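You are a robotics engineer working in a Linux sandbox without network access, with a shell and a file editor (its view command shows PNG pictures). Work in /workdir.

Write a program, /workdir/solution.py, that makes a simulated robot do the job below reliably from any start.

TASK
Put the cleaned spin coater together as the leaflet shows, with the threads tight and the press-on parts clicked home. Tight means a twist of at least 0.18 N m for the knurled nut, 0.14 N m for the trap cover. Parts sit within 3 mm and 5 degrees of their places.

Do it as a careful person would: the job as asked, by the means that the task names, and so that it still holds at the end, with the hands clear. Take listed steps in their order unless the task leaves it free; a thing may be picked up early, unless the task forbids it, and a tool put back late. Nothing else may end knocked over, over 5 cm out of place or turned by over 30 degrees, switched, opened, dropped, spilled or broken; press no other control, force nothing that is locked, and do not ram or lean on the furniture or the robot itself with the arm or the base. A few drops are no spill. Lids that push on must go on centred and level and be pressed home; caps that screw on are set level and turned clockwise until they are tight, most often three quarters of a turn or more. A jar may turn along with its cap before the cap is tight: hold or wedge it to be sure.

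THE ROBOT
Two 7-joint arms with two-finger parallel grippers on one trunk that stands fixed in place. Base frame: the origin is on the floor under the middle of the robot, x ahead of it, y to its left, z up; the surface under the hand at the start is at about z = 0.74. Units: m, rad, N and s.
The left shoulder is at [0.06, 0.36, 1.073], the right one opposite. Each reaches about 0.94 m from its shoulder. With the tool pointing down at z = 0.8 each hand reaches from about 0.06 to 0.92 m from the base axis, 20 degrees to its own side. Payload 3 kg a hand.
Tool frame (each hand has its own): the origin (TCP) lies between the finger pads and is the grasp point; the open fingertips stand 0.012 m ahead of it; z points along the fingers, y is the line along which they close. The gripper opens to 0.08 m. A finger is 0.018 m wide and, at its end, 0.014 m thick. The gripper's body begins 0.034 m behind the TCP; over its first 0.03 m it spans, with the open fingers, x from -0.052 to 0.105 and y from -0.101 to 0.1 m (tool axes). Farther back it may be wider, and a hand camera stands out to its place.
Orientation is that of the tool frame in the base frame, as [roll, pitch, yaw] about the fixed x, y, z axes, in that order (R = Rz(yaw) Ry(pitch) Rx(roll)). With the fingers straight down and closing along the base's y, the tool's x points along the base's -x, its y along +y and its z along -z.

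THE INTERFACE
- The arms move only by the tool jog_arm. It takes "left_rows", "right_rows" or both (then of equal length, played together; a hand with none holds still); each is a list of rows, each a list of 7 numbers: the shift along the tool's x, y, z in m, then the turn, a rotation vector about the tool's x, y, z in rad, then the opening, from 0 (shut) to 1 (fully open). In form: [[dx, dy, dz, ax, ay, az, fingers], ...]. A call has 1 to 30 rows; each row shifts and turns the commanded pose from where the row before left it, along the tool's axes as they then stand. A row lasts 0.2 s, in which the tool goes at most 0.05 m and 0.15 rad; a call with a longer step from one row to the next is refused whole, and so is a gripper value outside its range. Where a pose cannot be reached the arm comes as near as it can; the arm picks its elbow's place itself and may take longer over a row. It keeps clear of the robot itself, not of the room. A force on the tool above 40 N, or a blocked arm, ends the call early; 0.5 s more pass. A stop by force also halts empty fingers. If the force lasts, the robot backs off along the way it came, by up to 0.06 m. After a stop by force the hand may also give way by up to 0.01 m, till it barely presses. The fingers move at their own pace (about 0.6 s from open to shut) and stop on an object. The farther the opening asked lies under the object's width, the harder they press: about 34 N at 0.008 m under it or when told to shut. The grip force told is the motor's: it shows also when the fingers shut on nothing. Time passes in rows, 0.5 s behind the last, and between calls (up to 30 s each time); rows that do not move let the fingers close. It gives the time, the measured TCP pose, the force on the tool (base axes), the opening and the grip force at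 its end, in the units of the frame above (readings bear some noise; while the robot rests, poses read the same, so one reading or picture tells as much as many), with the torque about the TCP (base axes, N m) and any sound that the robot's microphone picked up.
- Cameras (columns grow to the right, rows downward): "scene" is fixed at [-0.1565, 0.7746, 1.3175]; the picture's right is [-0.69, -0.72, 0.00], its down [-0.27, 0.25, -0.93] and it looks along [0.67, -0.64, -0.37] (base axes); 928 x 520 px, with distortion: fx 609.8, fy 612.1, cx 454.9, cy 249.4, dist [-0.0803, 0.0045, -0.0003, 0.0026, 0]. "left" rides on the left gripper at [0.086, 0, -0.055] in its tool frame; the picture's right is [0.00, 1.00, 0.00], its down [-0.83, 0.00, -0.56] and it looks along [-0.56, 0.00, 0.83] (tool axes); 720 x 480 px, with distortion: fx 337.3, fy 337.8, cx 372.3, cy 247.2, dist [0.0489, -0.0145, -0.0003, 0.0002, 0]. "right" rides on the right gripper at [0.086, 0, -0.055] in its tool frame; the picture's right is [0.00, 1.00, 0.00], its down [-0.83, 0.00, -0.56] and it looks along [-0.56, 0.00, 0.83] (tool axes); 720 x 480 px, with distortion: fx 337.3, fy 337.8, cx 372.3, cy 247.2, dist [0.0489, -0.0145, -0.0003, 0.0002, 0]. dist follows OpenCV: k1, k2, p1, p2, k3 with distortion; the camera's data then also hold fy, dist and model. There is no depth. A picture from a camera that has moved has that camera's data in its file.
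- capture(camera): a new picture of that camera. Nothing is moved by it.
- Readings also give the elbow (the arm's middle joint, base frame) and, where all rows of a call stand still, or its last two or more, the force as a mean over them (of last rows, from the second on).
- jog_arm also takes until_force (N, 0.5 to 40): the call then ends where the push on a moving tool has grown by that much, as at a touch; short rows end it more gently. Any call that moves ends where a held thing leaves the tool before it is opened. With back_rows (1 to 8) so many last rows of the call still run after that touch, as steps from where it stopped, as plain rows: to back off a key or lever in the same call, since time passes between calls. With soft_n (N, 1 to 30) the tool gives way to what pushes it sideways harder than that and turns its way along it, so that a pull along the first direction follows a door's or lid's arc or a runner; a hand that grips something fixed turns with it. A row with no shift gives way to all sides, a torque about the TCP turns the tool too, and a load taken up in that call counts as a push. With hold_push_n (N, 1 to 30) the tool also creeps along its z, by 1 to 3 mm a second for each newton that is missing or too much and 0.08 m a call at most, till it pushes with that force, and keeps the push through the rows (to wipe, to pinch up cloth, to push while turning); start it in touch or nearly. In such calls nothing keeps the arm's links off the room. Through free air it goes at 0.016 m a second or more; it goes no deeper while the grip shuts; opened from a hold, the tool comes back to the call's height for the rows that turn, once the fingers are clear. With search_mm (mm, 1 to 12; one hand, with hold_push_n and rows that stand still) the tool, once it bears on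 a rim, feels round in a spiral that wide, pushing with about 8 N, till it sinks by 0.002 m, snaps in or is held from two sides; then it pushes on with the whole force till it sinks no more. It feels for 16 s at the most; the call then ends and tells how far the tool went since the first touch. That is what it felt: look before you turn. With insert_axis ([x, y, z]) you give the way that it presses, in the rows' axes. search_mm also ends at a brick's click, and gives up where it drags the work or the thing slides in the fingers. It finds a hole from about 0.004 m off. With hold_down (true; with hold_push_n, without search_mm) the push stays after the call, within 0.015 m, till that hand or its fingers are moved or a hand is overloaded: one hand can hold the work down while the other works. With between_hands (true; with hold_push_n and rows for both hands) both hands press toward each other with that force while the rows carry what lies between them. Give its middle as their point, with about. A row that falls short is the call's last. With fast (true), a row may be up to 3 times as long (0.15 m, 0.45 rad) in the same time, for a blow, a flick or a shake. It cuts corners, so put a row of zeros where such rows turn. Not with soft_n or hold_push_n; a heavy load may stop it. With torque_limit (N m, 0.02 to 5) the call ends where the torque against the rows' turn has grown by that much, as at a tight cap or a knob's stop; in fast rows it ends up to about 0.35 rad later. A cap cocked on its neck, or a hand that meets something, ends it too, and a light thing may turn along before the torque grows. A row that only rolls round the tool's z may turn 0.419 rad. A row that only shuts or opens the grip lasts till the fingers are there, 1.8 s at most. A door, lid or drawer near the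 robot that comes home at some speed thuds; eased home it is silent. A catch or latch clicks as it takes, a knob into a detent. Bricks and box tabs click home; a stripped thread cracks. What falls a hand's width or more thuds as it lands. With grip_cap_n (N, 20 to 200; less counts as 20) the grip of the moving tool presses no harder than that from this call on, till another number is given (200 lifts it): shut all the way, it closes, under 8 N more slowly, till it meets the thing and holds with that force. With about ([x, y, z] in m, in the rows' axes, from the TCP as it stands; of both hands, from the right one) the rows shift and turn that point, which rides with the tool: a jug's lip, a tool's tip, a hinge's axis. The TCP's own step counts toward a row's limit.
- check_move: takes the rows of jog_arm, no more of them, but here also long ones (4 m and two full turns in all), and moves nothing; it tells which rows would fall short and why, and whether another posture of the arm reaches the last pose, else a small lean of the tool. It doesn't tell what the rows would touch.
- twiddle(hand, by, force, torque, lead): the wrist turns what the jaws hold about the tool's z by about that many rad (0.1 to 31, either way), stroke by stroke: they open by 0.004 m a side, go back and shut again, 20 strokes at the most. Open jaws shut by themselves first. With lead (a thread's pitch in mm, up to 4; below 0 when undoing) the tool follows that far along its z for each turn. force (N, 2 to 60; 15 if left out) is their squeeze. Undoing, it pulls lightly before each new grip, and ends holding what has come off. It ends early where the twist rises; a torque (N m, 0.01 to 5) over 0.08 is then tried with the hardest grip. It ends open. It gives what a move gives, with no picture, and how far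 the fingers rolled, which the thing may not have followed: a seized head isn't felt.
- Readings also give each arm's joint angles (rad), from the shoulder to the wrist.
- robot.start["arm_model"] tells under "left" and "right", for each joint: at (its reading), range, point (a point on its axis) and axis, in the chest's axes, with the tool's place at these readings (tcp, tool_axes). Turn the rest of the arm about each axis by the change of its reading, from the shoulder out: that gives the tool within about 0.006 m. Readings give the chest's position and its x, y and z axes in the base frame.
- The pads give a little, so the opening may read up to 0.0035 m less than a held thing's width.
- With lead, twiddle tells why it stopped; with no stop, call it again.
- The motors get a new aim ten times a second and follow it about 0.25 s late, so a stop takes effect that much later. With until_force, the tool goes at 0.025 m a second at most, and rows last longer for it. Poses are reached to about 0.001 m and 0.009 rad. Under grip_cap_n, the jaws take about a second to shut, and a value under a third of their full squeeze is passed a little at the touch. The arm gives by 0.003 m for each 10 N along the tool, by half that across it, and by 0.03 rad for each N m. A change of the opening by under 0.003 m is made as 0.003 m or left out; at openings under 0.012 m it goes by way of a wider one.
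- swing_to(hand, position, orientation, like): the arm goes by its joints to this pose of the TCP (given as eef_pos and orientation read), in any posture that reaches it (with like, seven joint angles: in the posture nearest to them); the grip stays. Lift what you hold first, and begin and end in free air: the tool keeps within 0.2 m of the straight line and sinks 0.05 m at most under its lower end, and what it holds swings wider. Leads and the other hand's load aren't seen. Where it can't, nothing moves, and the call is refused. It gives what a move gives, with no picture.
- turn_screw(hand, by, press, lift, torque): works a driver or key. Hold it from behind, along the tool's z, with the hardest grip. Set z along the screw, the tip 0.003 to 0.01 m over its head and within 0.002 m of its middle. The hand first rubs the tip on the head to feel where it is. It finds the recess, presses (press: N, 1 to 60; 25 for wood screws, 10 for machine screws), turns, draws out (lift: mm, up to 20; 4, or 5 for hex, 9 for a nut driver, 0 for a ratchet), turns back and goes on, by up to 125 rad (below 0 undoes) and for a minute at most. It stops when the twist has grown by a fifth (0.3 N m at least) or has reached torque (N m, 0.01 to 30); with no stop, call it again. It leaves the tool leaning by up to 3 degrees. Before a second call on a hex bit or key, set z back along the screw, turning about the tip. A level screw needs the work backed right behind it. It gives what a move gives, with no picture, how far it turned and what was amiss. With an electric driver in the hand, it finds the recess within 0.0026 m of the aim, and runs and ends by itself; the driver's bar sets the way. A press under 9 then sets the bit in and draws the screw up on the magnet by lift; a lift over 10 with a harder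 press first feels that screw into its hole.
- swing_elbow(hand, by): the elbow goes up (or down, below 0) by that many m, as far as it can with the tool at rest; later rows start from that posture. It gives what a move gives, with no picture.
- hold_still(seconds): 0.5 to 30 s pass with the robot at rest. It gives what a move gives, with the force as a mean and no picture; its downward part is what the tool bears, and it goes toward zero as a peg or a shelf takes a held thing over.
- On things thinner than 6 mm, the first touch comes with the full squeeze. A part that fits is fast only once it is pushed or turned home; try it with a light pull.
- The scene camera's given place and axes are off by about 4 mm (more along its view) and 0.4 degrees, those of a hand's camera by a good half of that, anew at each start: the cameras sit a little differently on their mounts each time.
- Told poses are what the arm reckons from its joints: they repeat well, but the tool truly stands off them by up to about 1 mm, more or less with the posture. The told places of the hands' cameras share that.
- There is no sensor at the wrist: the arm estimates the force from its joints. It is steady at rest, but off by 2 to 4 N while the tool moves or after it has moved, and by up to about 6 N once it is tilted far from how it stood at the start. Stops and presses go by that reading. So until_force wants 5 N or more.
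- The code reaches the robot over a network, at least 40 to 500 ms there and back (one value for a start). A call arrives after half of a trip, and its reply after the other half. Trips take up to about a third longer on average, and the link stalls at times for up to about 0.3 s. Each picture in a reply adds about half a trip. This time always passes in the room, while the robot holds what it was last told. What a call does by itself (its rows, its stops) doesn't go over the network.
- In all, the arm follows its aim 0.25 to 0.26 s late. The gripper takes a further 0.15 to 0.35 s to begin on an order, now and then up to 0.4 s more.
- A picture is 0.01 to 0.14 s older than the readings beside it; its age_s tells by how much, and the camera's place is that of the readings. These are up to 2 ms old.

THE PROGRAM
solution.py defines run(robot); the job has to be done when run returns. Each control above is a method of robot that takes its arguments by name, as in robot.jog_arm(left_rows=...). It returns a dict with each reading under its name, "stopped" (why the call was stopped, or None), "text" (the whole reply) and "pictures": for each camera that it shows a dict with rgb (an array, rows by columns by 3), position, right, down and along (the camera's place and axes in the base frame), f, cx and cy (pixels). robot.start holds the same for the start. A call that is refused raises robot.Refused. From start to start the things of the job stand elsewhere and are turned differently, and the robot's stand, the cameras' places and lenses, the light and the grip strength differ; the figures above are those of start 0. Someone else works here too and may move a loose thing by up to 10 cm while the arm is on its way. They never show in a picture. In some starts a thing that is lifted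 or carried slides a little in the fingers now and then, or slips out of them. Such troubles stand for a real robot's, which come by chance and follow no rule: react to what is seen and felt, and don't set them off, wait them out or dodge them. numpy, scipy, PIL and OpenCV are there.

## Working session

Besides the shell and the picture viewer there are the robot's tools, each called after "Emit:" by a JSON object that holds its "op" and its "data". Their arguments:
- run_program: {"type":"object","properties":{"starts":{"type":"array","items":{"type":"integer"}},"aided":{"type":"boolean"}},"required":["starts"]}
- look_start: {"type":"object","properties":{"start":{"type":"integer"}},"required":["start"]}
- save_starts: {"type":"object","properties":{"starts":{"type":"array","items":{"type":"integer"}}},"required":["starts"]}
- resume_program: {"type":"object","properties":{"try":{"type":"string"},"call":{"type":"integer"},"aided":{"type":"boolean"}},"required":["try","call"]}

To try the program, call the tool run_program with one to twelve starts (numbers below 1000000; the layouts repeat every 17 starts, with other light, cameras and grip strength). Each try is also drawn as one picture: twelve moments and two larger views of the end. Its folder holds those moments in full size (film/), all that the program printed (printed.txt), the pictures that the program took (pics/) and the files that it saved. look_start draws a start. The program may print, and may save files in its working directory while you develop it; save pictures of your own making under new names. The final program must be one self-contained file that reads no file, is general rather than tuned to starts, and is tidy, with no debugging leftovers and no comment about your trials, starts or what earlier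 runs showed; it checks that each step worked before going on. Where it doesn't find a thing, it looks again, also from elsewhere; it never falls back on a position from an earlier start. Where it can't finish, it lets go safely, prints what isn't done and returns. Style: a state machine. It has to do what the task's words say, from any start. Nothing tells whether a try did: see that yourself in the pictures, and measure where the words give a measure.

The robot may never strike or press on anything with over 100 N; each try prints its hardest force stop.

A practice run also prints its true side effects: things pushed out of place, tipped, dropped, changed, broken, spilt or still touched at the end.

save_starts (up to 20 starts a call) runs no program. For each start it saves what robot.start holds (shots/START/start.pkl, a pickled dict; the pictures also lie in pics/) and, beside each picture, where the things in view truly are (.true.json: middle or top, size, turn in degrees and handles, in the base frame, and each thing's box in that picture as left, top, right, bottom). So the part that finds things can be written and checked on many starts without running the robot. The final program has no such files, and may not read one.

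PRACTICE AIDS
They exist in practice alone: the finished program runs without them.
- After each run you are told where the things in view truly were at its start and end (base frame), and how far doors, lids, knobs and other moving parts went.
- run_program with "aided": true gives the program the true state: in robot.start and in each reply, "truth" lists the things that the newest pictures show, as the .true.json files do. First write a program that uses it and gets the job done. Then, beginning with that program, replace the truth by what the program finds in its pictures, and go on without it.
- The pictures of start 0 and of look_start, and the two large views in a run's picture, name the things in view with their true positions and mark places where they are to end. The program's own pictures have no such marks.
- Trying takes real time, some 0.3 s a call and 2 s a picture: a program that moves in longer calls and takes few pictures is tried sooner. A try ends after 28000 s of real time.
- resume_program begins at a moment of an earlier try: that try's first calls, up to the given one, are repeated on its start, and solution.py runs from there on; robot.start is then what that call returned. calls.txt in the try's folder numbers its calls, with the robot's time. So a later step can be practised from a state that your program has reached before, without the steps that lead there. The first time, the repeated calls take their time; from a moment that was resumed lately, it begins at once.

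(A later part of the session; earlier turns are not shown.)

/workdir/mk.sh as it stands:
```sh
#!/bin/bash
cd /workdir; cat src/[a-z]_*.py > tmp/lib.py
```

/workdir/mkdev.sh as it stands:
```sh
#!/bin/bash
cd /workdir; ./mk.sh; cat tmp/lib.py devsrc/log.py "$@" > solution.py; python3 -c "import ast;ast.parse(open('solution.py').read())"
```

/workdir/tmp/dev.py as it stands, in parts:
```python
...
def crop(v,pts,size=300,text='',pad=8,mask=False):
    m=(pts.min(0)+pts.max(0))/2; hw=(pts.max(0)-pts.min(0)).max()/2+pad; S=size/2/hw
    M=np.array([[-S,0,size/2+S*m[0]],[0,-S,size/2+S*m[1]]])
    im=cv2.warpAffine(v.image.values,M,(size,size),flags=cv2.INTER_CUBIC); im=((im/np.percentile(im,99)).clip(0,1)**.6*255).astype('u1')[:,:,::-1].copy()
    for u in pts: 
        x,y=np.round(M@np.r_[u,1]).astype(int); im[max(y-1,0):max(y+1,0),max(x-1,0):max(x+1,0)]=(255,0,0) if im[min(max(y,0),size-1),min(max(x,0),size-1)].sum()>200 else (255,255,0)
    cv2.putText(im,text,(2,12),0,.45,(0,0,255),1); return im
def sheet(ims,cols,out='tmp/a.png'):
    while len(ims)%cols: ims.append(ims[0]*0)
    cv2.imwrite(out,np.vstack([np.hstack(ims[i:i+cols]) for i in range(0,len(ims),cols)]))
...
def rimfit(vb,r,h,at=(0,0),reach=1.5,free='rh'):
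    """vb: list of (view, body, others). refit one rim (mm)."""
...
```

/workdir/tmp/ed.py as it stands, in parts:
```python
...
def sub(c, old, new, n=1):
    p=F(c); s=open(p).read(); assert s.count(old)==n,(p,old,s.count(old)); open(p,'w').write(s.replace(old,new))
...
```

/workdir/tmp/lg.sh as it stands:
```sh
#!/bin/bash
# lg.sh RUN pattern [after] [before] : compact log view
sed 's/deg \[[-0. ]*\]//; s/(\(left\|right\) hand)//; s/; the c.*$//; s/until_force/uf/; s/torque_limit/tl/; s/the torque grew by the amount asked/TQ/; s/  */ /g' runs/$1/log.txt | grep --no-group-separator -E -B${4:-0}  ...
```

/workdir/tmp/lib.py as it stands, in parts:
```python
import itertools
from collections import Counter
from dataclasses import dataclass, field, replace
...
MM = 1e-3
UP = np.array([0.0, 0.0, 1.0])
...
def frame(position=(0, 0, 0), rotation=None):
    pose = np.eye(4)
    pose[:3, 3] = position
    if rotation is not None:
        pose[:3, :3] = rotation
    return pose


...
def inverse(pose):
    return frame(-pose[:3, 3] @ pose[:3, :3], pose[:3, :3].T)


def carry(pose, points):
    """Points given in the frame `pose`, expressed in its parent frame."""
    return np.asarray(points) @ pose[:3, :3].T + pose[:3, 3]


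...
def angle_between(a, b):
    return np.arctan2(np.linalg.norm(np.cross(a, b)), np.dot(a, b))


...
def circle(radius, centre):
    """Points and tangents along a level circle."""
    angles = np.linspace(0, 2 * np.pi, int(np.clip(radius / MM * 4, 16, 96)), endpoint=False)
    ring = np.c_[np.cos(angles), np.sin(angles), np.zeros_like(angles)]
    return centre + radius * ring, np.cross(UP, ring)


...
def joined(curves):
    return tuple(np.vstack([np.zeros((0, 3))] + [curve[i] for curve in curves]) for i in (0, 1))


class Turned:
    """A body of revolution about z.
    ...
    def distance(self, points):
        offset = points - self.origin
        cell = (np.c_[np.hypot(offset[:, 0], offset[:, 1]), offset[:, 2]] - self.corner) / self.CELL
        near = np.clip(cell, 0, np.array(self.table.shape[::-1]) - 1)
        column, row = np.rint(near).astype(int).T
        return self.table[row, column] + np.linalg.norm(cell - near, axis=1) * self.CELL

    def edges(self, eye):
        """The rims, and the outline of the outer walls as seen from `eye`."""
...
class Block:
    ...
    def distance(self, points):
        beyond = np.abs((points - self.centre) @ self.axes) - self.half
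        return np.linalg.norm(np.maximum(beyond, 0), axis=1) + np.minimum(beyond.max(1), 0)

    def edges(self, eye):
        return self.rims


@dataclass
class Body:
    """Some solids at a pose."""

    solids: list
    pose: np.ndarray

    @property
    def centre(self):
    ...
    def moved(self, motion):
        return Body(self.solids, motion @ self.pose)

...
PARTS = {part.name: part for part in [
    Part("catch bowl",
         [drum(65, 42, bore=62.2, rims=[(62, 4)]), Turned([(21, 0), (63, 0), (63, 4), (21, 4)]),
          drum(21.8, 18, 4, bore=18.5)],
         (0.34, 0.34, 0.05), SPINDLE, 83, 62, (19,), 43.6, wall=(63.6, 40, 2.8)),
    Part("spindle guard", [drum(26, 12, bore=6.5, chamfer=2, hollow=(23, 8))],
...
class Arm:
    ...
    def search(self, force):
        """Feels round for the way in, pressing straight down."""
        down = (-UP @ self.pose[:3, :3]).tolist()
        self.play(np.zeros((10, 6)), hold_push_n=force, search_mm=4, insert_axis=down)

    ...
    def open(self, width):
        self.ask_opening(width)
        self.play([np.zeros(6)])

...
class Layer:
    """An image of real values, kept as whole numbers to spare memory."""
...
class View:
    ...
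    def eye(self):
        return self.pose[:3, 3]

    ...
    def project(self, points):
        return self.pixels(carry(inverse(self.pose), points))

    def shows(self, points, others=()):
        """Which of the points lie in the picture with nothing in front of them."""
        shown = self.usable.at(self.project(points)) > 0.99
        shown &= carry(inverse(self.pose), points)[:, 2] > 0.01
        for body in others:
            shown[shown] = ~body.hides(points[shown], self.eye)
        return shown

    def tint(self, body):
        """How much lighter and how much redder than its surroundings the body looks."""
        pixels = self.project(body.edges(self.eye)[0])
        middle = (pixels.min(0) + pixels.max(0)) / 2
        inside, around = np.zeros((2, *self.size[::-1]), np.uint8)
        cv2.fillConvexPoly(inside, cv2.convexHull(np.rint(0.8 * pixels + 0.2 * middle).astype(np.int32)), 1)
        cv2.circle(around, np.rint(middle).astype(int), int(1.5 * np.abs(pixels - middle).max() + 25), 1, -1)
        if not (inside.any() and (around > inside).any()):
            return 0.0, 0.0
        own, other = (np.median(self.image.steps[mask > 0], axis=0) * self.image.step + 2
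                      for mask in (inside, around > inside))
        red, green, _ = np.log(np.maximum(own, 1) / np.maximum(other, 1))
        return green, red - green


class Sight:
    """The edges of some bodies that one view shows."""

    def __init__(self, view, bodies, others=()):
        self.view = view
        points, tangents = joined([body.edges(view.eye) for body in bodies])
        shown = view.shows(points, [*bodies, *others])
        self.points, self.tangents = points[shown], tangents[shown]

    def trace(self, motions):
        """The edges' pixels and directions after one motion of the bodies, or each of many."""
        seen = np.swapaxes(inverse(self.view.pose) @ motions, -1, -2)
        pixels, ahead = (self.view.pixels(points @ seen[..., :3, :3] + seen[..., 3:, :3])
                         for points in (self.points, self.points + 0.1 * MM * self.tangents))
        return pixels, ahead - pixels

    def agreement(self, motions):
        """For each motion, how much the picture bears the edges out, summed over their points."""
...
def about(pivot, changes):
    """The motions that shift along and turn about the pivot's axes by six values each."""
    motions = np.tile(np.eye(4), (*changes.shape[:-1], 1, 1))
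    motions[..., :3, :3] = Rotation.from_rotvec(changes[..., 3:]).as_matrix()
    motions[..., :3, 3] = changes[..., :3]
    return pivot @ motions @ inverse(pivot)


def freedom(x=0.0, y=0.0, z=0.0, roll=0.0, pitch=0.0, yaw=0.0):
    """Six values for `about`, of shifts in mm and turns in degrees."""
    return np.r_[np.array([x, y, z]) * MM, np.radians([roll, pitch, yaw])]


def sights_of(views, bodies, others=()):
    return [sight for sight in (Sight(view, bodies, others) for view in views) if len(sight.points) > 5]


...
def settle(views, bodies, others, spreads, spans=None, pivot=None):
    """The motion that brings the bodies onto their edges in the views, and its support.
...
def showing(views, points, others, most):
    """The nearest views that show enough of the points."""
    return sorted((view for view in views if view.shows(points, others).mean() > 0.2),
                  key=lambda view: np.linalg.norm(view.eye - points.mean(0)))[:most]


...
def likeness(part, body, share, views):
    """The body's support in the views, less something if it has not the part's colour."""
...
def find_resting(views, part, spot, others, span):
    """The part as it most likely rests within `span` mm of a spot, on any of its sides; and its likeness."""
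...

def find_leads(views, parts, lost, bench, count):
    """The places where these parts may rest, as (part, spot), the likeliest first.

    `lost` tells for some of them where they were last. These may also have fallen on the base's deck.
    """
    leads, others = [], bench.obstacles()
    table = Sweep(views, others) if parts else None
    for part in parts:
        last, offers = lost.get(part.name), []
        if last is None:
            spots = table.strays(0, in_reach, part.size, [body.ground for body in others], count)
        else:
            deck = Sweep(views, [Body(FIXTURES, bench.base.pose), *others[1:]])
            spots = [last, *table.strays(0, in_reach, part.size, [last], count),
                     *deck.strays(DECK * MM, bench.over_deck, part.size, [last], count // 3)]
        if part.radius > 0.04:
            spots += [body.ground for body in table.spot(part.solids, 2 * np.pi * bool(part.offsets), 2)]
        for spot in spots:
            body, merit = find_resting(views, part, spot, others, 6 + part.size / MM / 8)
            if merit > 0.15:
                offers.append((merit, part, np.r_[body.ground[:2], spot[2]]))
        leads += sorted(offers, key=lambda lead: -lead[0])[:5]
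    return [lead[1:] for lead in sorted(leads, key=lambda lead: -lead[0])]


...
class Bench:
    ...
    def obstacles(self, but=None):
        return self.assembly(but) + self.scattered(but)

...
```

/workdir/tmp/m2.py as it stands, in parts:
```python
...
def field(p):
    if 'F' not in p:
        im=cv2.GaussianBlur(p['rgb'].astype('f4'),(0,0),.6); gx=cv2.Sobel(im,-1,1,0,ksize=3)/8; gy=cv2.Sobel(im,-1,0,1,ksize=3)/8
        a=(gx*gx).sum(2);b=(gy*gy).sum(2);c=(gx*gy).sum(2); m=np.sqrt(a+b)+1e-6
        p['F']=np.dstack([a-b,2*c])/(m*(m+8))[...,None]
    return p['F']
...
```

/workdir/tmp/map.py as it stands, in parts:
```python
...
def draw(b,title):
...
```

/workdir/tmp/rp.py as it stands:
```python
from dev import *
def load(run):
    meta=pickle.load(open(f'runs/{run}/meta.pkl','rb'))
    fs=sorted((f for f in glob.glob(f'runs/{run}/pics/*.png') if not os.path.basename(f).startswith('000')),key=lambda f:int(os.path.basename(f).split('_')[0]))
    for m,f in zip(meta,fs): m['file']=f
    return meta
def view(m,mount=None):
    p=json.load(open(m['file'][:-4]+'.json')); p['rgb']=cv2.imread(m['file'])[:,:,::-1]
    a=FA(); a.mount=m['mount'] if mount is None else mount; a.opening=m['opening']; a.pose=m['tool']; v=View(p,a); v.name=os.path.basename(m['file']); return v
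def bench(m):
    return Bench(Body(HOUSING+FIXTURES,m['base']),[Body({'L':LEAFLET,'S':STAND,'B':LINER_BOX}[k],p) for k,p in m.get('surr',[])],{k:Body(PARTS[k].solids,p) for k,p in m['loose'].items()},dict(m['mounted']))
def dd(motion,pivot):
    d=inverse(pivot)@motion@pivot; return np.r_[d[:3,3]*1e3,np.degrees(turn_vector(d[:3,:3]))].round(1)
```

```bash
cd /workdir && cat devsrc/x3.py; cat tmp/res.py; cat tmp/k7.py; cat tmp/dev.py
```

```text
# practice harness: lets go of some parts on the way (to rehearse the recovery), presses only with the fingertips, skips screwing
MOST_SETBACKS = 4
_swx = Arm.swing
def _sx(self, goal, posture):
    j = _J['j']
    if _J['state'] == 'bring' and j.hold is not None and j.part.name in _J['drop']:
        _J['drop'].remove(j.part.name); rng = _J['rng']
        q = self.told('joint angles'); d = np.linalg.norm((goal - self.pose)[:3, 3]); f = min(rng.uniform(.06, .3) / d, .95)
        rows = self.rows(self.linkage.poses(np.linspace(q, q + f * (posture - q), 4)[1:]), .045)
        if len(rows) > 4: self.play(rows[:-4])
        self.asked = min(self.opening + .02, .08); self.play(rows[-4:]); self.play([np.zeros(6)])
        _L('    DROP', j.part.name, self.pose[:3, 3] * 1e3, 'foot %.0f' % j.foot)
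        self.move(shifted(self.pose, .03 * UP)); self.shut(); raise Setback('practice drop')
    _swx(self, goal, posture)
Arm.swing = _sx
_prx = Arm.press
Arm.press = lambda self, force, depth: _prx(self, force, depth) if _J['state'] == 'press' or not _J['thumb'] else None
def _scr(self):
    self.steps.pop(0); return State.CHOOSE
Job.screw = _scr
_fin = Job.finish
def _fi(self):
    _fin(self)
    if not self.steps: return State.DONE
    self.hold = None; gone = {self.steps[0].name}
    if gone & {'post sleeve', 'dispense arm'}: gone |= {'dispense arm', 'knurled nut'}
    for p in self.steps:
        if p.host in gone: gone.add(p.name)
    print('SKIPPED', self.steps[0].name); _L('  !!SKIP', gone); self.steps = [p for p in self.steps if p.name not in gone]
    if self.steps: self.part = self.steps[0]
    return State.CHOOSE if self.steps else State.DONE
Job.finish = _fi
def run(robot):
    rng = _J['rng'] = np.random.default_rng(int(np.asarray(robot.start['pictures']['left']['rgb']).sum()))
    big = ['catch bowl', 'splash ring', 'lid']
    _J['drop'] = set(rng.choice(big, 2, replace=False)) | set(rng.choice([n for n in PARTS if n not in big], 6, replace=False))
    _J['thumb'] = rng.random() < .6; _L('harness', _J['drop'], _J['thumb'])
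    Job(robot).run()
# res.py RUN 'regex of state line' [nth] [steps] [extra dev files...] -> builds solution.py that resumes there; prints the call
import sys,re,pickle,base64,subprocess
run,pat=sys.argv[1:3]; nth=int(sys.argv[3]); steps=int(sys.argv[4])
line=[l for l in open(f'runs/{run}/log.txt') if re.match(pat,l)][nth]
call,pic=map(int,re.search(r'call=(\d+) pic=(\d+)',line).groups())
M=pickle.load(open(f'runs/{run}/meta.pkl','rb')); m=M[min(pic,len(M)-1)]
st=pickle.load(open('shots/0/start.pkl','rb'))
S=dict(m=m,mounts={x['hand']:x['mount'] for x in M[:pic+1]},state=line.split()[0],steps=steps,start={k:st[k] for k in('arm_model','chest position','chest axes')})
m['truth']=None
open('tmp/res_dev.py','w').write('''
import base64 as _b64
def run(robot):
    S = _pickle.loads(_b64.b64decode(%r)); m = S['m']
    for k, v in S['start'].items(): robot.start.setdefault(k, v)
    j = Job(robot); b = j.bench; j.calibrated = True; j.surveys = 1
    b.base = Body(HOUSING + FIXTURES, m['base']); b.surroundings = [Body({'L': LEAFLET, 'S': STAND, 'B': LINER_BOX}[k], p) for k, p in m['surr']]
    b.loose = {k: Body(PARTS[k].solids, p) for k, p in m['loose'].items()}; b.mounted = dict(m['mounted'])
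    j.steps = [p for p in j.steps if p.name not in b.mounted][:S['steps']]; j.part = j.steps[0]
    for a in j.arms:
        a.mount = S['mounts'][a.hand]; a.asked = min(a.opening, .08)
        if not j.is_parked(a): j.arm = a
    j.run(State[S['state']])
'''%base64.b64encode(pickle.dumps(S)))
subprocess.run(['./mkdev.sh','tmp/res_dev.py',*sys.argv[5:]]); print(line)
from rp import *
import sys
def trial(run,first,name,count=10,show=False):
    M=load(run); S=M[first-1:first+17]; k=first+17
    while M[k]['state']=='calibrate': k+=1
    b=bench(M[k]); b.loose.pop(name,None); tr={}
    for m in S:
        t=m['truth']; t=t['things'] if isinstance(t,dict) else t
        for x in t or []: tr[{'coater lid':'lid'}.get(x['name'],x['name'])]=x
    lost={}
    for m in M[:first+17][::-1]:
        if name in m['loose']: lost[name]=Body(PARTS[name].solids,m['loose'][name]).ground; break
    mount={m['hand']:m['mount'] for m in M[:k+1]}|{M[k]['hand']:M[k]['mount']}
    if first==1: mount={m['hand']:m['mount'] for m in M[:60]}
    vs=[view(m,mount[m['hand']]) for m in S]; t0=time.time(); res=[]
    fr=lib.find_resting
    def spy(views,part,spot,others,span):
        body,mer=fr(views,part,spot,others,span)
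        if body is not None:
            v=showing(views,circle(12*MM,spot+10*MM*UP)[0],others,4); res.append((mer,body.centre*1e3,np.degrees(angle_between(body.pose[:3,2],UP)),support(sights_of(v,[body],others)),np.median([x.tint(body) for x in v],axis=0)))
        return body,mer
    lib.find_resting=spy; leads=lib.find_leads(vs,[PARTS[name]],lost,b,count); lib.find_resting=fr
    print(run,first,name,tr.get(name,{}).get('centre'),tr.get(name,{}).get('tilt'),PARTS[name].tint,'%.0fs'%(time.time()-t0))
    for r in sorted(res,key=lambda r:-r[0])[:4]: print('   %.2f'%r[0],r[1].round(),'tilt %.0f sup %.2f'%r[2:4],r[4])
    print('   deck:',['%.2f/%.2f'%(r[0],r[3]) for r in res if r[1][2]>800])
if __name__=='__main__':
    for a in (('025_start1',1,'resist syringe',6),('025_start1',70,'large chuck'),('025_start4',157,'bronze element'),('025_start9',261,'medium chuck'),('025_start9',194,'small chuck',14),('025_start8',170,'trap cover')): trial(*a)
from lib import *
import lib,json,glob,os,time,pickle
from truth import truth
np.set_printoptions(suppress=True,precision=2,linewidth=170)
T=.74
_ax=np.array([[0,1,0],[-.827,0,-.562],[-.562,0,.827]]).T
NOM=frame((.086,0,-.055),Rotation.from_matrix(_ax).as_matrix())
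class FA:
    def __init__(s,x=np.zeros(6)): s.mount=frame(x[:3],turn(x[3:])); s.opening=.08
A9={"left":FA(np.array([-.16,-.3,-3.35,.8,1.2,-4.6])/1000),"right":FA(np.array([-0.76,2.07,-2.22,-3.33,2.04,-0.17])/1000)}
def V(f,arms=A9,op=.08):
    if ':' in f: r,n=f.split(':'); f=[g for g in glob.glob(f'runs/{r}*/pics/{n}_*.png') if 'scene' not in g][0]
    p=json.load(open(f[:-4]+'.json')); p['rgb']=cv2.imread(f)[:,:,::-1]
    a=arms['left' if 'left' in f else 'right']; a.opening=op
    a.pose=frame(p['position'],Rotation.from_matrix(np.transpose([p['right'],p['down'],p['along']])).as_matrix())@inverse(NOM)
    v=View(p,a); v.name=os.path.basename(f); return v
def crop(v,pts,size=300,text='',pad=8,mask=False):
    m=(pts.min(0)+pts.max(0))/2; hw=(pts.max(0)-pts.min(0)).max()/2+pad; S=size/2/hw
    M=np.array([[-S,0,size/2+S*m[0]],[0,-S,size/2+S*m[1]]])
    im=cv2.warpAffine(v.image.values,M,(size,size),flags=cv2.INTER_CUBIC); im=((im/np.percentile(im,99)).clip(0,1)**.6*255).astype('u1')[:,:,::-1].copy()
    for u in pts: 
        x,y=np.round(M@np.r_[u,1]).astype(int); im[max(y-1,0):max(y+1,0),max(x-1,0):max(x+1,0)]=(255,0,0) if im[min(max(y,0),size-1),min(max(x,0),size-1)].sum()>200 else (255,255,0)
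    cv2.putText(im,text,(2,12),0,.45,(0,0,255),1); return im
def sheet(ims,cols,out='tmp/a.png'):
    while len(ims)%cols: ims.append(ims[0]*0)
    cv2.imwrite(out,np.vstack([np.hstack(ims[i:i+cols]) for i in range(0,len(ims),cols)]))
def lying(x,y,yaw): return upright(x,y,T+.011,yaw)@frame(rotation=turn((0,-np.pi/2,0)))@frame((0,0,-.037))
def rimfit(vb,r,h,at=(0,0),reach=1.5,free='rh'):
    """vb: list of (view, body, others). refit one rim (mm)."""
    p=np.array([r,h,*at],float); idx=['rhxy'.index(c) for c in free]
    for it in range(4):
        A=[];b=[];w=[];n=0
        for v,body,oth in vb:
            S=Sight.__new__(Sight); S.view=v
            P0,Tn=circle(r*MM,np.array([*at,h])*MM); sh=v.shows(carry(body.pose,P0),[body,*oth])
            if sh.sum()<4: continue
            rad=np.cross(Tn,UP)[sh]; S.tangents=Tn[sh]; mk=lambda q:(rad*q[0]+np.array([q[2],q[3],q[1]]))*MM
            S.points=mk(p); d=np.linalg.norm(carry(body.pose,S.points[0])-v.eye); f,nn,ww=S.matches(body.pose,max(1.2,round(reach*(1 if it<2 else .6)*MM*337/d*4)/4))
            m=((S.trace(body.pose)[0]-f)*nn).sum(1); J=[]
            for i in idx:
                q=p.copy(); q[i]+=.05; S.points=mk(q); J.append((((S.trace(body.pose)[0]-f)*nn).sum(1)-m)/.05)
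            A.append(np.transpose(J)); b.append(m); w.append(ww)
        if not A: return None
        A=np.vstack(A); b=np.concatenate(b); w0=np.concatenate(w); st=np.zeros(len(idx))
        for _ in range(8):
            W=w0**2/(1+((b+A@st)/.5)**2); st=-np.linalg.solve(A.T*W@A+.3*np.eye(len(idx)),A.T*W@b)
        p[idx]+=st
    res=b+A@st
    return p,len(b),w0.mean(),np.sqrt((res**2*w0).sum()/w0.sum()),(w0*(abs(res)<.5)).mean()
def rimlist(s):
    if not hasattr(s,'section'): return []
    q=(s.rims[0]-s.origin)/MM; return sorted(set(zip(np.hypot(q[:,0],q[:,1]).round(2),q[:,2].round(2))))
def calib(vs,body,others,arm,spreads=(3e-3,3e-3,0,0,0,.02,3e-3,3e-3,4e-3,5e-3,5e-3,5e-3),reaches=(4,2,1.2)):
    for it in range(2):
        S=[Sight(v,body,others) for v in vs]; p=body.pose
        def place(x,s): 
            return s.view.pose@inverse(frame(x[6:9],turn(x[9:])))@inverse(s.view.pose)@nudged(p,x[:6])
        x=fit(S,place,np.array(spreads),reaches); arm.mount=arm.mount@frame(x[6:9],turn(x[9:])); body=Body(body.solids,nudged(p,x[:6]))
    return body,np.r_[arm.mount[:3,3],turn_vector(arm.mount[:3,:3])]*1e3
def survey(run,arms=None):
    arms=arms or {'left':FA(),'right':FA()}
    fs=[f for f in sorted(glob.glob(f'runs/{run}/pics/*.png')) if not os.path.basename(f).startswith('000')]
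    return [V(f,arms) for f in fs[:18]],arms
def near(vs,p,k=5):
    ok=[v for v in vs if v.shows(p[None])[0]]
    return sorted(ok,key=lambda v:np.linalg.norm(v.eye-p))[:k]
S7=(17,18,20,21,23,25,27,29,30,32)
```

```bash
cd /workdir && cat > tmp/s2.py <<'E'
from rp import *
import re,sys
for d in sorted(glob.glob('runs/%s_start*'%sys.argv[1])):
    run=os.path.basename(d); M=load(run)
    L=open(d+'/log.txt').read().split('\n')
    for i,l in enumerate(L):
        if 'DROP' in l:
            name=[n for n in PARTS if n in l][0]
            f=next((m for m in L[i:] if m.startswith('FIND')),None)
            if not f: continue
            k=int(re.search(r'pic=(\d+)',f).group(1)); tr={}
            for m in M[k-18:k]:
                t=m['truth']; t=t['things'] if isinstance(t,dict) else t
                for x in t or []: tr[{'coater lid':'lid'}.get(x['name'],x['name'])]=x
            t=tr.get(name,{}); loc=carry(inverse(M[k-1]['base']),np.array(t['centre']))*1e3 if t else None
            print(run,l.strip()[5:],'| pic',k-17,t.get('centre'),'tilt',t.get('tilt'),'in base',None if loc is None else loc.round())
E
python3 tmp/s2.py 025; python3 - <<'E'
import pickle
M=pickle.load(open('/workdir/runs/025_start1/meta.pkl','rb'))
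t=M[75]['truth']; print(t if not isinstance(t,dict) else t.keys()); 
E
```

```text
025_start1 catch bowl [ 508.9  286.9 1007. ] foot 247 | pic 32 [0.548, 0.362, 0.761] tilt 0 in base [ 23. 171.  21.]
025_start1 large chuck [458.  187.3 974. ] foot 212 | pic 70 [0.505, 0.142, 0.814] tilt 0 in base [ 33. -53.  74.]
025_start1 splash ring [ 693.3  279.7 1035.5] foot 255 | pic 213 [0.742, 0.347, 0.759] tilt 0 in base [215. 203.  19.]
025_start1 waste jar [556.5  36.3 922.9] foot 149 | pic 255 [0.553, -0.044, 0.76] tilt 90 in base [ 123. -222.   20.]
025_start1 vent cap [548.  -56.7 867.9] foot 113 | pic 292 None tilt None in base None
025_start1 post sleeve [ 692.3 -163.9  902.3] foot 100 | pic 383 [0.687, -0.217, 0.769] tilt 0 in base [ 293. -359.   29.]
025_start1 syringe filter [616.2 -29.5 947.8] foot 171 | pic 424 [0.655, -0.007, 0.752] tilt 67 in base [ 213. -162.   12.]
025_start13 spindle guard [ 568.9 -233.9  873.8] foot 120 | pic 42 [0.583, -0.328, 0.746] tilt 0 in base [-147.  239.    6.]
025_start13 large chuck [ 560.  -106.   894.6] foot 133 | pic 74 [0.611, -0.146, 0.751] tilt 0 in base [-184.   58.   11.]
025_start13 splash ring [661.7   7.5 894.3] foot 114 | pic 139 [0.723, 0.073, 0.759] tilt 0 in base [-308. -155.   19.]
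025_start13 lid [529.1 113.7 904.2] foot 140 | pic 176 [0.488, 0.213, 0.753] tilt 0 in base [ -80. -305.   13.]
025_start13 bronze element [ 599.8 -273.6  952.5] foot 192 | pic 218 [0.618, -0.291, 0.752] tilt 0 in base [-184.  204.   12.]
025_start13 medium chuck [ 400.2 -155.4  982.1] foot 214 | pic 264 [0.45, -0.215, 0.751] tilt 0 in base [-20. 119.  11.]
025_start13 post sleeve [ 571.7 -307.6  939.1] foot 136 | pic 295 [0.584, -0.42, 0.752] tilt 90 in base [-145.  330.   12.]
025_start13 dispense arm [679.9 298.9 836. ] foot 82 | pic 327 [0.675, 0.374, 0.748] tilt 0 in base [-275. -457.    8.]
025_start16 catch bowl [ 480.8  227.9 1000.8] foot 242 | pic 37 [0.48, 0.257, 0.761] tilt 0 in base [104. 194.  21.]
025_start16 lid [ 640.2  288.  1007. ] foot 243 | pic 90 [0.659, 0.362, 0.753] tilt 0 in base [303. 248.  13.]
025_start16 bronze element [506.7 -16.6 973.1] foot 213 | pic 131 [0.484, -0.082, 0.752] tilt 0 in base [  19. -135.   12.]
025_start16 vent cap [ 529.3 -241.2  883.9] foot 130 | pic 163 None tilt None in base None
025_start16 small chuck [547.6  21.8 946.9] foot 184 | pic 199 [0.616, 0.099, 0.751] tilt 180 in base [195.   5.  11.]
025_start16 medium chuck [ 661.8 -201.2  974.6] foot 211 | pic 237 [0.667, -0.225, 0.751] tilt 0 in base [ 157. -322.   11.]
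025_start16 knurled nut [ 486.9 -204.5  924.8] foot 170 | pic 280 [0.449, -0.283, 0.748] tilt 0 in base [ -68. -319.    8.]
025_start16 syringe head [509.5  10.  995.8] foot 242 | pic 322 None tilt None in base None
025_start4 catch bowl [610.2 234.6 913.2] foot 153 | pic 37 [0.566, 0.304, 0.761] tilt 0 in base [-213.  -19.   21.]
025_start4 lid [642.  430.4 863.6] foot 100 | pic 90 [0.622, 0.498, 0.753] tilt 0 in base [-407.   36.   13.]
025_start4 speed knob [598.7 -50.9 936.5] foot 181 | pic 121 None tilt None in base None
025_start4 bronze element [648.3 -11.6 940.8] foot 180 | pic 157 [0.67, -0.026, 0.815] tilt 0 in base [117.  86.  75.]
025_start4 vent cap [517.1 -78.7 883.4] foot 129 | pic 219 None tilt None in base None
025_start4 medium chuck [620.9  61.6 980.8] foot 217 | pic 354 [0.709, -0.118, 0.753] tilt 66 in base [209. 124.  13.]
025_start4 syringe head [601.1 -64.3 972.4] foot 219 | pic 418 None tilt None in base None
025_start8 large chuck [641.5  54.1 918.7] foot 157 | pic 47 [0.798, -0.067, 0.751] tilt 180 in base [-237.  105.   11.]
025_start8 splash ring [775.1  88.2 959.1] foot 177 | pic 88 [0.85, 0.108, 0.759] tilt 0 in base [-290.  -70.   19.]
025_start8 lid [643.4 343.4 861.6] foot 98 | pic 119 [0.602, 0.419, 0.753] tilt 0 in base [ -43. -382.   13.]
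025_start8 trap cover [624.8 -40.1 994. ] foot 216 | pic 170 [0.673, -0.176, 0.761] tilt 180 in base [-112.  213.   21.]
025_start8 post sleeve [ 752.9 -334.9  910.9] foot 109 | pic 216 [0.76, -0.406, 0.769] tilt 0 in base [-198.  442.   29.]
025_start8 knurled nut [ 494.7 -114.7  952.3] foot 198 | pic 252 [0.458, -0.193, 0.748] tilt 0 in base [104. 230.   8.]
025_start8 syringe filter [ 642.3   41.8 1009.8] foot 234 | pic 283 [0.723, 0.102, 0.755] tilt 90 in base [-163.  -65.   15.]
025_start9 splash ring [667.  182.7 994.1] foot 213 | pic 58 [0.676, 0.29, 0.788] tilt 129 in base [-142.  106.   48.]
025_start9 waste jar [589.7  12.1 893.2] foot 119 | pic 124 [0.556, -0.042, 0.765] tilt 0 in base [184. -31.  25.]
025_start9 vent cap [584.1   9.3 914.4] foot 160 | pic 158 None tilt None in base None
025_start9 small chuck [ 547.1 -250.6  938.9] foot 176 | pic 194 [0.7, 0.063, 0.747] tilt 90 in base [ 86. 119.   7.]
025_start9 medium chuck [ 615.3  113.1 1008.2] foot 244 | pic 261 [0.544, 0.073, 0.814] tilt 180 in base [ 69. -37.  74.]
025_start9 dispense arm [607.2 133.5 979. ] foot 225 | pic 337 [0.455, 0.224, 0.748] tilt 0 in base [ -86. -119.    8.]
025_start9 resist syringe [ 672.3 -142.7 1026.4] foot 271 | pic 442 [0.677, -0.165, 0.751] tilt 90 in base [315.  60.  11.]
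[{'name': 'coater base', 'centre': [0.486, 0.2, 0.842], 'size': [0.28, 0.18, 0.204], 'yaw': -14.0, 'tilt': 0, 'foot_top_z': [0.74, 0.943]}, {'name': 'catch bowl', 'centre': [0.429, 0.214, 0.824], 'size': [0.13, 0.13, 0.042], 'yaw': 68.0, 'tilt': 0, 'foot_top_z': [0.803, 0.845]}, {'name': 'spindle guard', 'centre': [0.43, 0.214, 0.821], 'size': [0.052, 0.052, 0.012], 'yaw': 132.0, 'tilt': 0, 'foot_top_z': [0.815, 0.827]}, {'name': 'fragment adapter', 'centre': [0.366, 0.028, 0.745], 'size': [0.058, 0.058, 0.01], 'yaw': -94.0, 'tilt': 0, 'foot_top_z': [0.74, 0.75]}, {'name': 'splash ring', 'centre': [0.831, 0.368, 0.759], 'size': [0.134, 0.134, 0.039], 'yaw': -157.0, 'tilt': 0, 'foot_top_z': [0.74, 0.779]}, {'name': 'coater lid', 'centre': [0.409, 0.714, 0.753], 'size': [0.094, 0.089, 0.027], 'yaw': -105.0, 'tilt': 0, 'foot_top_z': [0.74, 0.767]}, {'name': 'post sleeve', 'centre': [0.671, -0.288, 0.769], 'size': [0.025, 0.024, 0.058], 'yaw': -37.0, 'tilt': 0, 'foot_top_z': [0.74, 0.798]}, {'name': 'dispense arm', 'centre': [0.661, 0.673, 0.748], 'size': [0.133, 0.028, 0.016], 'yaw': -22.0, 'tilt': 0, 'foot_top_z': [0.74, 0.756]}, {'name': 'syringe filter', 'centre': [0.626, -0.149, 0.762], 'size': [0.03, 0.03, 0.044], 'yaw': -150.0, 'tilt': 0, 'foot_top_z': [0.74, 0.784]}, {'name': 'bronze element', 'centre': [0.559, -0.098, 0.752], 'size': [0.018, 0.017, 0.024], 'yaw': 106.0, 'tilt': 0, 'foot_top_z': [0.74, 0.764]}, {'name': 'waste jar', 'centre': [0.518, -0.025, 0.765], 'size': [0.04, 0.04, 0.05], 'yaw': -60.0, 'tilt': 0, 'foot_top_z': [0.74, 0.79]}, {'name': 'medium chuck', 'centre': [0.672, -0.211, 0.751], 'size': [0.032, 0.032, 0.022], 'yaw': -42.0, 'tilt': 0, 'foot_top_z': [0.74, 0.762]}, {'name': 'small chuck', 'centre': [0.441, -0.14, 0.751], 'size': [0.015, 0.015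, 0.022], 'yaw': -46.0, 'tilt': 0, 'foot_top_z': [0.74, 0.762]}, {'name': 'large chuck', 'centre': [0.505, 0.142, 0.814], 'size': [0.05, 0.05, 0.022], 'yaw': -73.0, 'tilt': 0, 'foot_top_z': [0.803, 0.825]}, {'name': 'knurled nut', 'centre': [0.729, 0.046, 0.748], 'size': [0.027, 0.026, 0.016], 'yaw': -106.0, 'tilt': 0, 'foot_top_z': [0.74, 0.756]}, {'name': 'resist syringe', 'centre': [0.335, -0.172, 0.751], 'size': [0.022, 0.022, 0.074], 'yaw': 81.0, 'tilt': 90, 'foot_top_z': [0.74, 0.762]}]
```

```bash
cd /workdir && cp -r src src_ctx9 && cat tmp/ed.py && cd tmp && python3 - <<'E'
from ed import *
sub('e','''class Sight:
    """The edges of some bodies that one view shows."""

    def __init__(self, view, bodies, others=()):
        self.view = view
        points, tangents = joined([body.edges(view.eye) for body in bodies])
        shown = view.shows(points, [*bodies, *others])
        self.points, self.tangents = points[shown], tangents[shown]
''','''@dataclass
class Sight:
    """Some edges, and the view that is to show them."""

    view: View
    points: np.ndarray
    tangents: np.ndarray
''')
sub('e','''    return [sight for sight in (Sight(view, bodies, others) for view in views) if len(sight.points) > 5]
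''','''    """For each view that shows any, the edges of the bodies that it shows."""
    sights = []
    for view in views:
        points, tangents = joined([body.edges(view.eye) for body in bodies])
        if (shown := view.shows(points, [*bodies, *others])).sum() > 5:
            sights.append(Sight(view, points[shown], tangents[shown]))
    return sights
''')
sub('e','''    def tint(self, body):''','''    def blurred(self, point, width):
        """A copy whose edges are smeared over this width, taken at the point's distance."""
        view, sigma = copy.copy(self), width * self.lens[0, 0] / np.linalg.norm(self.eye - point)
        view.field = Layer(cv2.GaussianBlur(self.field.values, (0, 0), sigma))
        return view

    def tint(self, body):''')
sub('a','import itertools\n','import copy\nimport itertools\n')
sub('f','''def find_leads(''','''def find_leaning(views, part, spot, others):
    """The same for a wide part in any attitude, as when it leans on something.

    A swarm of guesses closes in on the edges while these are smeared less and less.
    """
    random, own = np.random.default_rng(0), Body(part.solids, np.eye(4))
    points, tangents = joined([solid.rims for solid in part.solids])
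    pick = random.choice(len(points), 90)
    changes = np.c_[spot + random.uniform((-0.04, -0.04, 0), (0.04, 0.04, 0.1), (40000, 3)),
                    Rotation.random(40000, random).as_rotvec()]
    poses = about(np.eye(4), changes)
    for width, kept in zip(np.array([6, 5, 4, 3, 2.5, 2, 1.5, 1]) * MM, (1500, 1000, 600, 400, 200, 100, 50, 30)):
        scores = sum(Sight(view.blurred(spot, width), points[pick] - own.centre, tangents[pick]).agreement(poses)
                     for view in views)
        best = poses[np.argsort(-scores)[:kept]]
        jitter = random.normal(size=(6000, 6)) * np.repeat([1, 2 / part.size], 3) * width * 0.7
        poses = np.vstack([best, np.resize(best, (6000, 4, 4)) @ about(np.eye(4), jitter)])
    fitted = []
    for pose in best[::6]:
        body = Body(part.solids, pose @ frame(-own.centre))
        for _ in range(2):
            motion, share = settle(views, [body], others, freedom(3, 3, 3, 3, 3, 3))
            body = body.moved(motion)
        fitted.append((share, body))
    share, body = max(fitted, key=lambda found: found[0])
    return body, likeness(part, body, share, views)


def find_leads(''')
E
cd .. && ./mk.sh && cat > tmp/l1.py <<'E'
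from rp import *
import sys
def case(run,pics,name,spot,k=4,draw=None):
    M=load(run); b=bench(M[pics[-1]]); b.loose.pop(name,None); mount={m['hand']:m['mount'] for m in M[:60]}
    vs=[view(M[i-1],mount[M[i-1]['hand']]) for i in pics]; part=PARTS[name]; oth=b.obstacles(); spot=np.array(spot)
    vs=showing(vs,circle(12*MM,spot+10*MM*UP)[0],oth,k)
    t=time.time(); body,m=lib.find_leaning(vs,part,spot,oth)
    print(run,pics[0],name,len(vs),body.centre*1e3,'axis',body.pose[:3,2],'tilt %.1f merit %.2f %.0fs'%(np.degrees(angle_between(body.pose[:3,2],UP)),m,time.time()-t),flush=True)
    if draw is not None:
        for s in sights_of(vs,[body],oth): draw.append(crop(s.view,s.view.project(s.points),300,name))
if __name__=='__main__':
    ims=[]
    case('028_start112',range(86,91),'catch bowl',(.737,.168,.74),draw=ims)
    case('028_start112',range(63,81),'catch bowl',(.737,.168,.74),draw=ims)
    case('028_start112',range(91,109),'catch bowl',(.71,.19,.74))
    case('028_start112',range(63,81),'catch bowl',(.915,-.354,.74))
    case('028_start112',range(37,55),'catch bowl',(.52,.30,.74))
    case('025_start9',range(58,76),'splash ring',(.66,.30,.74),draw=ims)
    sheet(ims,4)
E
python3 tmp/l1.py; W=200 tmp/lg.sh 025_start9 'DROP splash' 45 0 | cut -c1-150
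```

```text
import glob
def F(c): return glob.glob(f'/workdir/src/{c}_*.py')[0] if len(c)==1 else c
def sub(c, old, new, n=1):
    p=F(c); s=open(p).read(); assert s.count(old)==n,(p,old,s.count(old)); open(p,'w').write(s.replace(old,new))
def between(c, a, b, new):
    p=F(c); s=open(p).read(); assert s.count(a)==1,(p,a,s.count(a)); i=s.index(a); j=s.index(b,i) if b else len(s); open(p,'w').write(s[:i]+new+s[j:])
028_start112 86 catch bowl 4 [730.62 171.1  792.49] axis [ 0.54 -0.    0.84] tilt 32.8 merit 0.72 4s
028_start112 63 catch bowl 4 [730.9  171.53 793.33] axis [-0.54 -0.01 -0.84] tilt 147.5 merit 0.74 3s
028_start112 91 catch bowl 4 [731.02 171.36 793.3 ] axis [-0.54 -0.   -0.84] tilt 147.4 merit 0.72 4s
028_start112 63 catch bowl 4 [ 862.61 -310.1   732.45] axis [0.86 0.04 0.52] tilt 59.0 merit 0.38 4s
028_start112 37 catch bowl 4 [506.55 317.91 761.14] axis [ 0. -0.  1.] tilt 0.1 merit 0.82 4s
025_start9 58 splash ring 4 [693.66 293.73 780.3 ] axis [0.74 0.49 0.47] tilt 62.1 merit 0.34 4s
 DROP splash ring [667. 182.7 994.1] foot 213
 !!NOTE splash ring bring practice drop
RECOVER splash ring t=449 call=259 pic=57
 play {'uf': 25} 2 F [ 1. -1.1 -0.7] Mz -0.21 op 12.1 
SURVEY splash ring t=454 call=262 pic=57
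 fit refit_base d [ 0.8 0.6 -0. ] deg [ 0. 0. -0.1] sup 0.66 n 15263
FIND splash ring t=549 call=330 pic=75
 rest splash ring [675.5 289.7 788.1] tilt 127 like 0.63
 rest splash ring [879.6 52.5 788.2] tilt 127 like 0.19
 rest splash ring [480.1 181.3 788.2] tilt 127 like 0.23
 rest splash ring [ 885.7 -654.6 800.4] tilt 52 like 0.46
 rest splash ring [ 966.7 -654.9 759.6] tilt 0 like 0.23
 rest splash ring [ 936.3 -700.4 788.1] tilt 127 like 0.17
 rss 357 cpu 257
 missing ['splash ring'] 3 base [578.1 143.6 740. ] -87.3
SEEK splash ring t=549 call=330 pic=75
 MOVE ERR 3.3 mm 9 mrad swing [ 0.1 0.6 0. 1.9 -0. 0.7 -2.7] 
 MOVE ERR 3.1 mm 11 mrad move [ 0.1 0.5 0. 1.9 -0. 0.7 -2.7] 
 MOVE ERR 12.0 mm 16 mrad move [ 0.1 0.5 -0. 1.9 0. 0.7 1.6] clock: 608.6 left_eef_pos: [0.6832, 0.2961, 0.8519] left_orientation: [3.126, -0.002, -1.
 !!NOTE splash ring seek the arm fell short
RECOVER splash ring t=609 call=348 pic=79
 play {'uf': 25} 2 F [ 1.4 -0.2 0.5] Mz -0.16 op 79.9 
SURVEY splash ring t=612 call=350 pic=79
 fit refit_base d [0.2 0. 0.1] sup 0.65 n 12862
FIND splash ring t=702 call=417 pic=97
 rest splash ring [669.3 332.3 788.3] tilt 127 like 0.58
 rest splash ring [874.4 55.2 788.2] tilt 127 like 0.19
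 rest splash ring [481.9 209. 788.3] tilt 127 like 0.32
 rest splash ring [ 893.5 -646. 788.2] tilt 127 like 0.39
 rest splash ring [482. 77.5 788.1] tilt 127 like 0.25
 rest splash ring [609.1 -2.7 788.1] tilt 127 like 0.17
 rest splash ring [697.6 235.9 788.2] tilt 127 like 0.25
 rest splash ring [ 968.3 -645.6 759.6] tilt 0 like 0.25
 rest splash ring [ 963. -720.2 759.6] tilt 0 like 0.25
 rss 357 cpu 417
 missing ['splash ring'] 3 base [578.3 143.6 740.1] -87.3
SEEK splash ring t=702 call=417 pic=97
 MOVE ERR 8.8 mm 22 mrad swing [-0. 0.5 0. 2. -0. 0.6 -2.7] clock: 738.0 left_eef_pos: [0.6769, 0.3374, 0.8473] left_orientation: [3.121, -0.007, 0.40
 !!NOTE splash ring seek the arm fell short
RECOVER splash ring t=738 call=419 pic=97
 play {'uf': 25} 2 F [ 0.2 -1.2 0.2] Mz -0.10 op 79.9 
SURVEY splash ring t=742 call=421 pic=97
 fit refit_base d [-0.2 0.1 0. ] sup 0.66 n 14320
FIND splash ring t=830 call=486 pic=115
 rest splash ring [660.4 328.6 788.2] tilt 127 like 0.56
 rest splash ring [879.7 56.4 788.2] tilt 127 like 0.17
```

```bash
cd /workdir && cat > tmp/l2.py <<'E'
from rp import *
import sys
def get(run,pics,name,spot,k=4):
    M=load(run); b=bench(M[pics[-1]]); b.loose.pop(name,None); mount={m['hand']:m['mount'] for m in M[:60]}
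    vs=[view(M[i-1],mount[M[i-1]['hand']]) for i in pics]; oth=b.obstacles(); spot=np.array(spot)
    return showing(vs,circle(12*MM,spot+10*MM*UP)[0],oth,k),PARTS[name],spot,oth
if __name__=='__main__':
    vs,part,spot,oth=get('025_start9',range(58,76),'splash ring',(.66,.30,.74))
    true,m=find_resting(vs,part,spot,oth,20); print(true.centre,m,[v.name for v in vs])
    own=Body(part.solids,np.eye(4)); P,Tn=joined([s.rims for s in part.solids]); rnd=np.random.default_rng(0); pick=rnd.choice(len(P),90)
    ch=np.c_[spot+rnd.uniform((-.04,-.04,0),(.04,.04,.1),(40000,3)),Rotation.random(40000,rnd).as_rotvec()]; poses=about(np.eye(4),ch)
    tp=true.pose@frame(own.centre)
    near=(np.linalg.norm(poses[:,:3,3]-tp[:3,3],axis=1)<.012)&(poses[:,:3,2]@tp[:3,2]>np.cos(.25)); print('near',near.sum())
    for w in (10,8,6,4,2,1):
        sc=sum(Sight(v.blurred(spot,w*MM),P[pick]-own.centre,Tn[pick]).agreement(np.r_[poses,tp[None]]) for v in vs)
        r=(-sc).argsort().argsort(); print(w,'true %.1f rank %d best %.1f'%(sc[-1],r[-1],sc.max()),np.sort(r[:-1][near])[:5])
    sheet([crop(s.view,s.view.project(s.points),400) for s in sights_of(vs,[true],oth)],4)
E
python3 tmp/l2.py
```

```text
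[0.68 0.29 0.79] 0.6019003688249869 ['365_left.png', '351_left.png', '358_left.png', '348_left.png']
near 9
10 true 79.0 rank 25 best 90.1 [ 65 196 225 324 567]
8 true 85.1 rank 17 best 95.8 [ 54 152 244 405 601]
6 true 92.8 rank 10 best 102.9 [ 53 100 315 469 504]
4 true 104.2 rank 5 best 111.1 [ 57  58 336 358 512]
2 true 123.2 rank 0 best 123.2 [ 34  71 218 350 385]
1 true 134.4 rank 0 best 134.4 [ 33  77 182 335 340]
```

View /workdir/tmp/a.png

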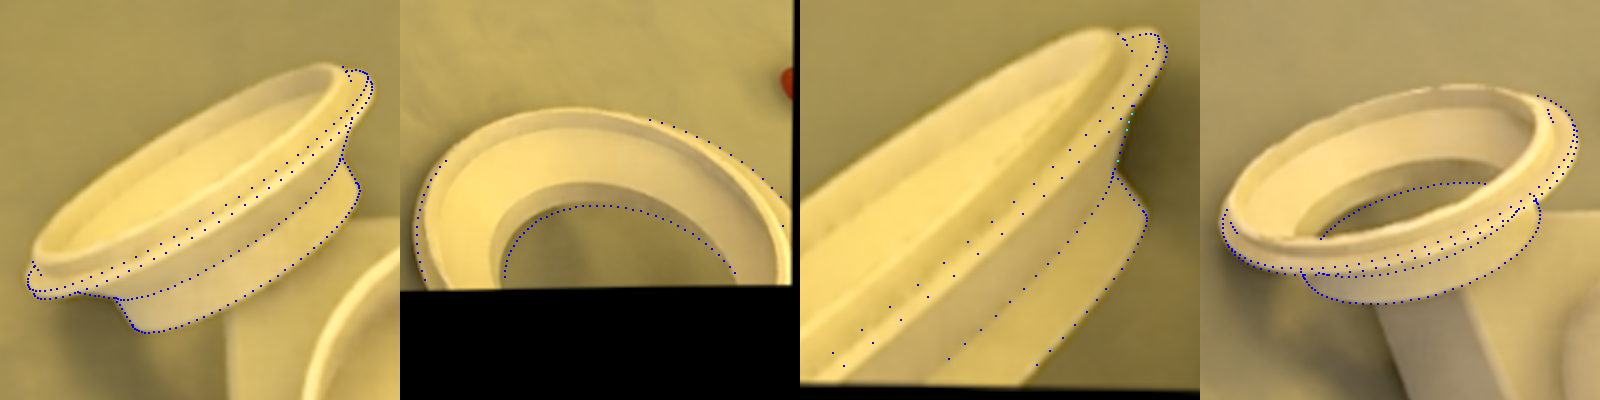

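```bash
cd /workdir && cat > tmp/l3.py <<'E'
from l2 import *
vs,part,spot,oth=get('025_start9',range(58,80),'splash ring',(.675,.29,.74),k=9)
true,m=find_resting(vs,part,spot,oth,12)
for _ in range(2):
    mo,sh=settle(vs,[true],oth,freedom(3,3,3,3,3,3)); true=true.moved(mo)
print(true.centre,sh,np.degrees(angle_between(true.pose[:3,2],UP)),[v.name for v in vs])
vb=[(v,true,oth) for v in vs]
for r,h in ((58,0),(61.5,0),(58,7),(42,23),(67,7),(67,10),(45.5,39),(42,38.5)):
    print((r,h),rimfit(vb,r,h,reach=2))
ims=[]
b2=Body([Turned(part.solids[0].section/MM,[(58,0),(61.5,0),(58,7),(42,23),(67,7)])],true.pose)
sheet([crop(s.view,s.view.project(s.points),480) for s in sights_of(vs,[b2],oth)][:6],3)
E
python3 tmp/l3.py
```

```text
[0.68 0.29 0.79] 0.5267634515334326 128.6564533349593 ['384_left.png', '380_left.png', '377_left.png', '365_left.png', '351_left.png', '358_left.png', '348_left.png', '372_left.png', '345_left.png']
(58, 0) (array([57.31, -0.07,  0.  ,  0.  ]), 615, np.float64(0.4629570068659839), np.float64(0.6610424592958617), np.float64(0.2934472200915169))
(61.5, 0) (array([61.19,  1.03,  0.  ,  0.  ]), 652, np.float64(0.5342990333205423), np.float64(0.6953353251828112), np.float64(0.29566926897691675))
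(58, 7) (array([57.98,  7.61,  0.  ,  0.  ]), 404, np.float64(0.2612348963899515), np.float64(1.04916396040869), np.float64(0.10880743942822717))
(42, 23) (array([41.75, 25.87,  0.  ,  0.  ]), 352, np.float64(0.3182593773092952), np.float64(0.6196441287959988), np.float64(0.25925705384783176))
(67, 7) (array([66.93,  6.96,  0.  ,  0.  ]), 399, np.float64(0.4727528496311458), np.float64(0.6452304168281464), np.float64(0.37718615334514066))
(67, 10) (array([66.96,  9.99,  0.  ,  0.  ]), 229, np.float64(0.6865229299225659), np.float64(0.3474064828077507), np.float64(0.6383299145622449))
(45.5, 39) (array([45.54, 39.02,  0.  ,  0.  ]), 265, np.float64(0.6531625485442542), np.float64(0.332864595403445), np.float64(0.6208758000512394))
(42, 38.5) (array([42.24, 38.37,  0.  ,  0.  ]), 272, np.float64(0.2879123468167557), np.float64(0.8284623327125042), np.float64(0.19135113048181987))
```

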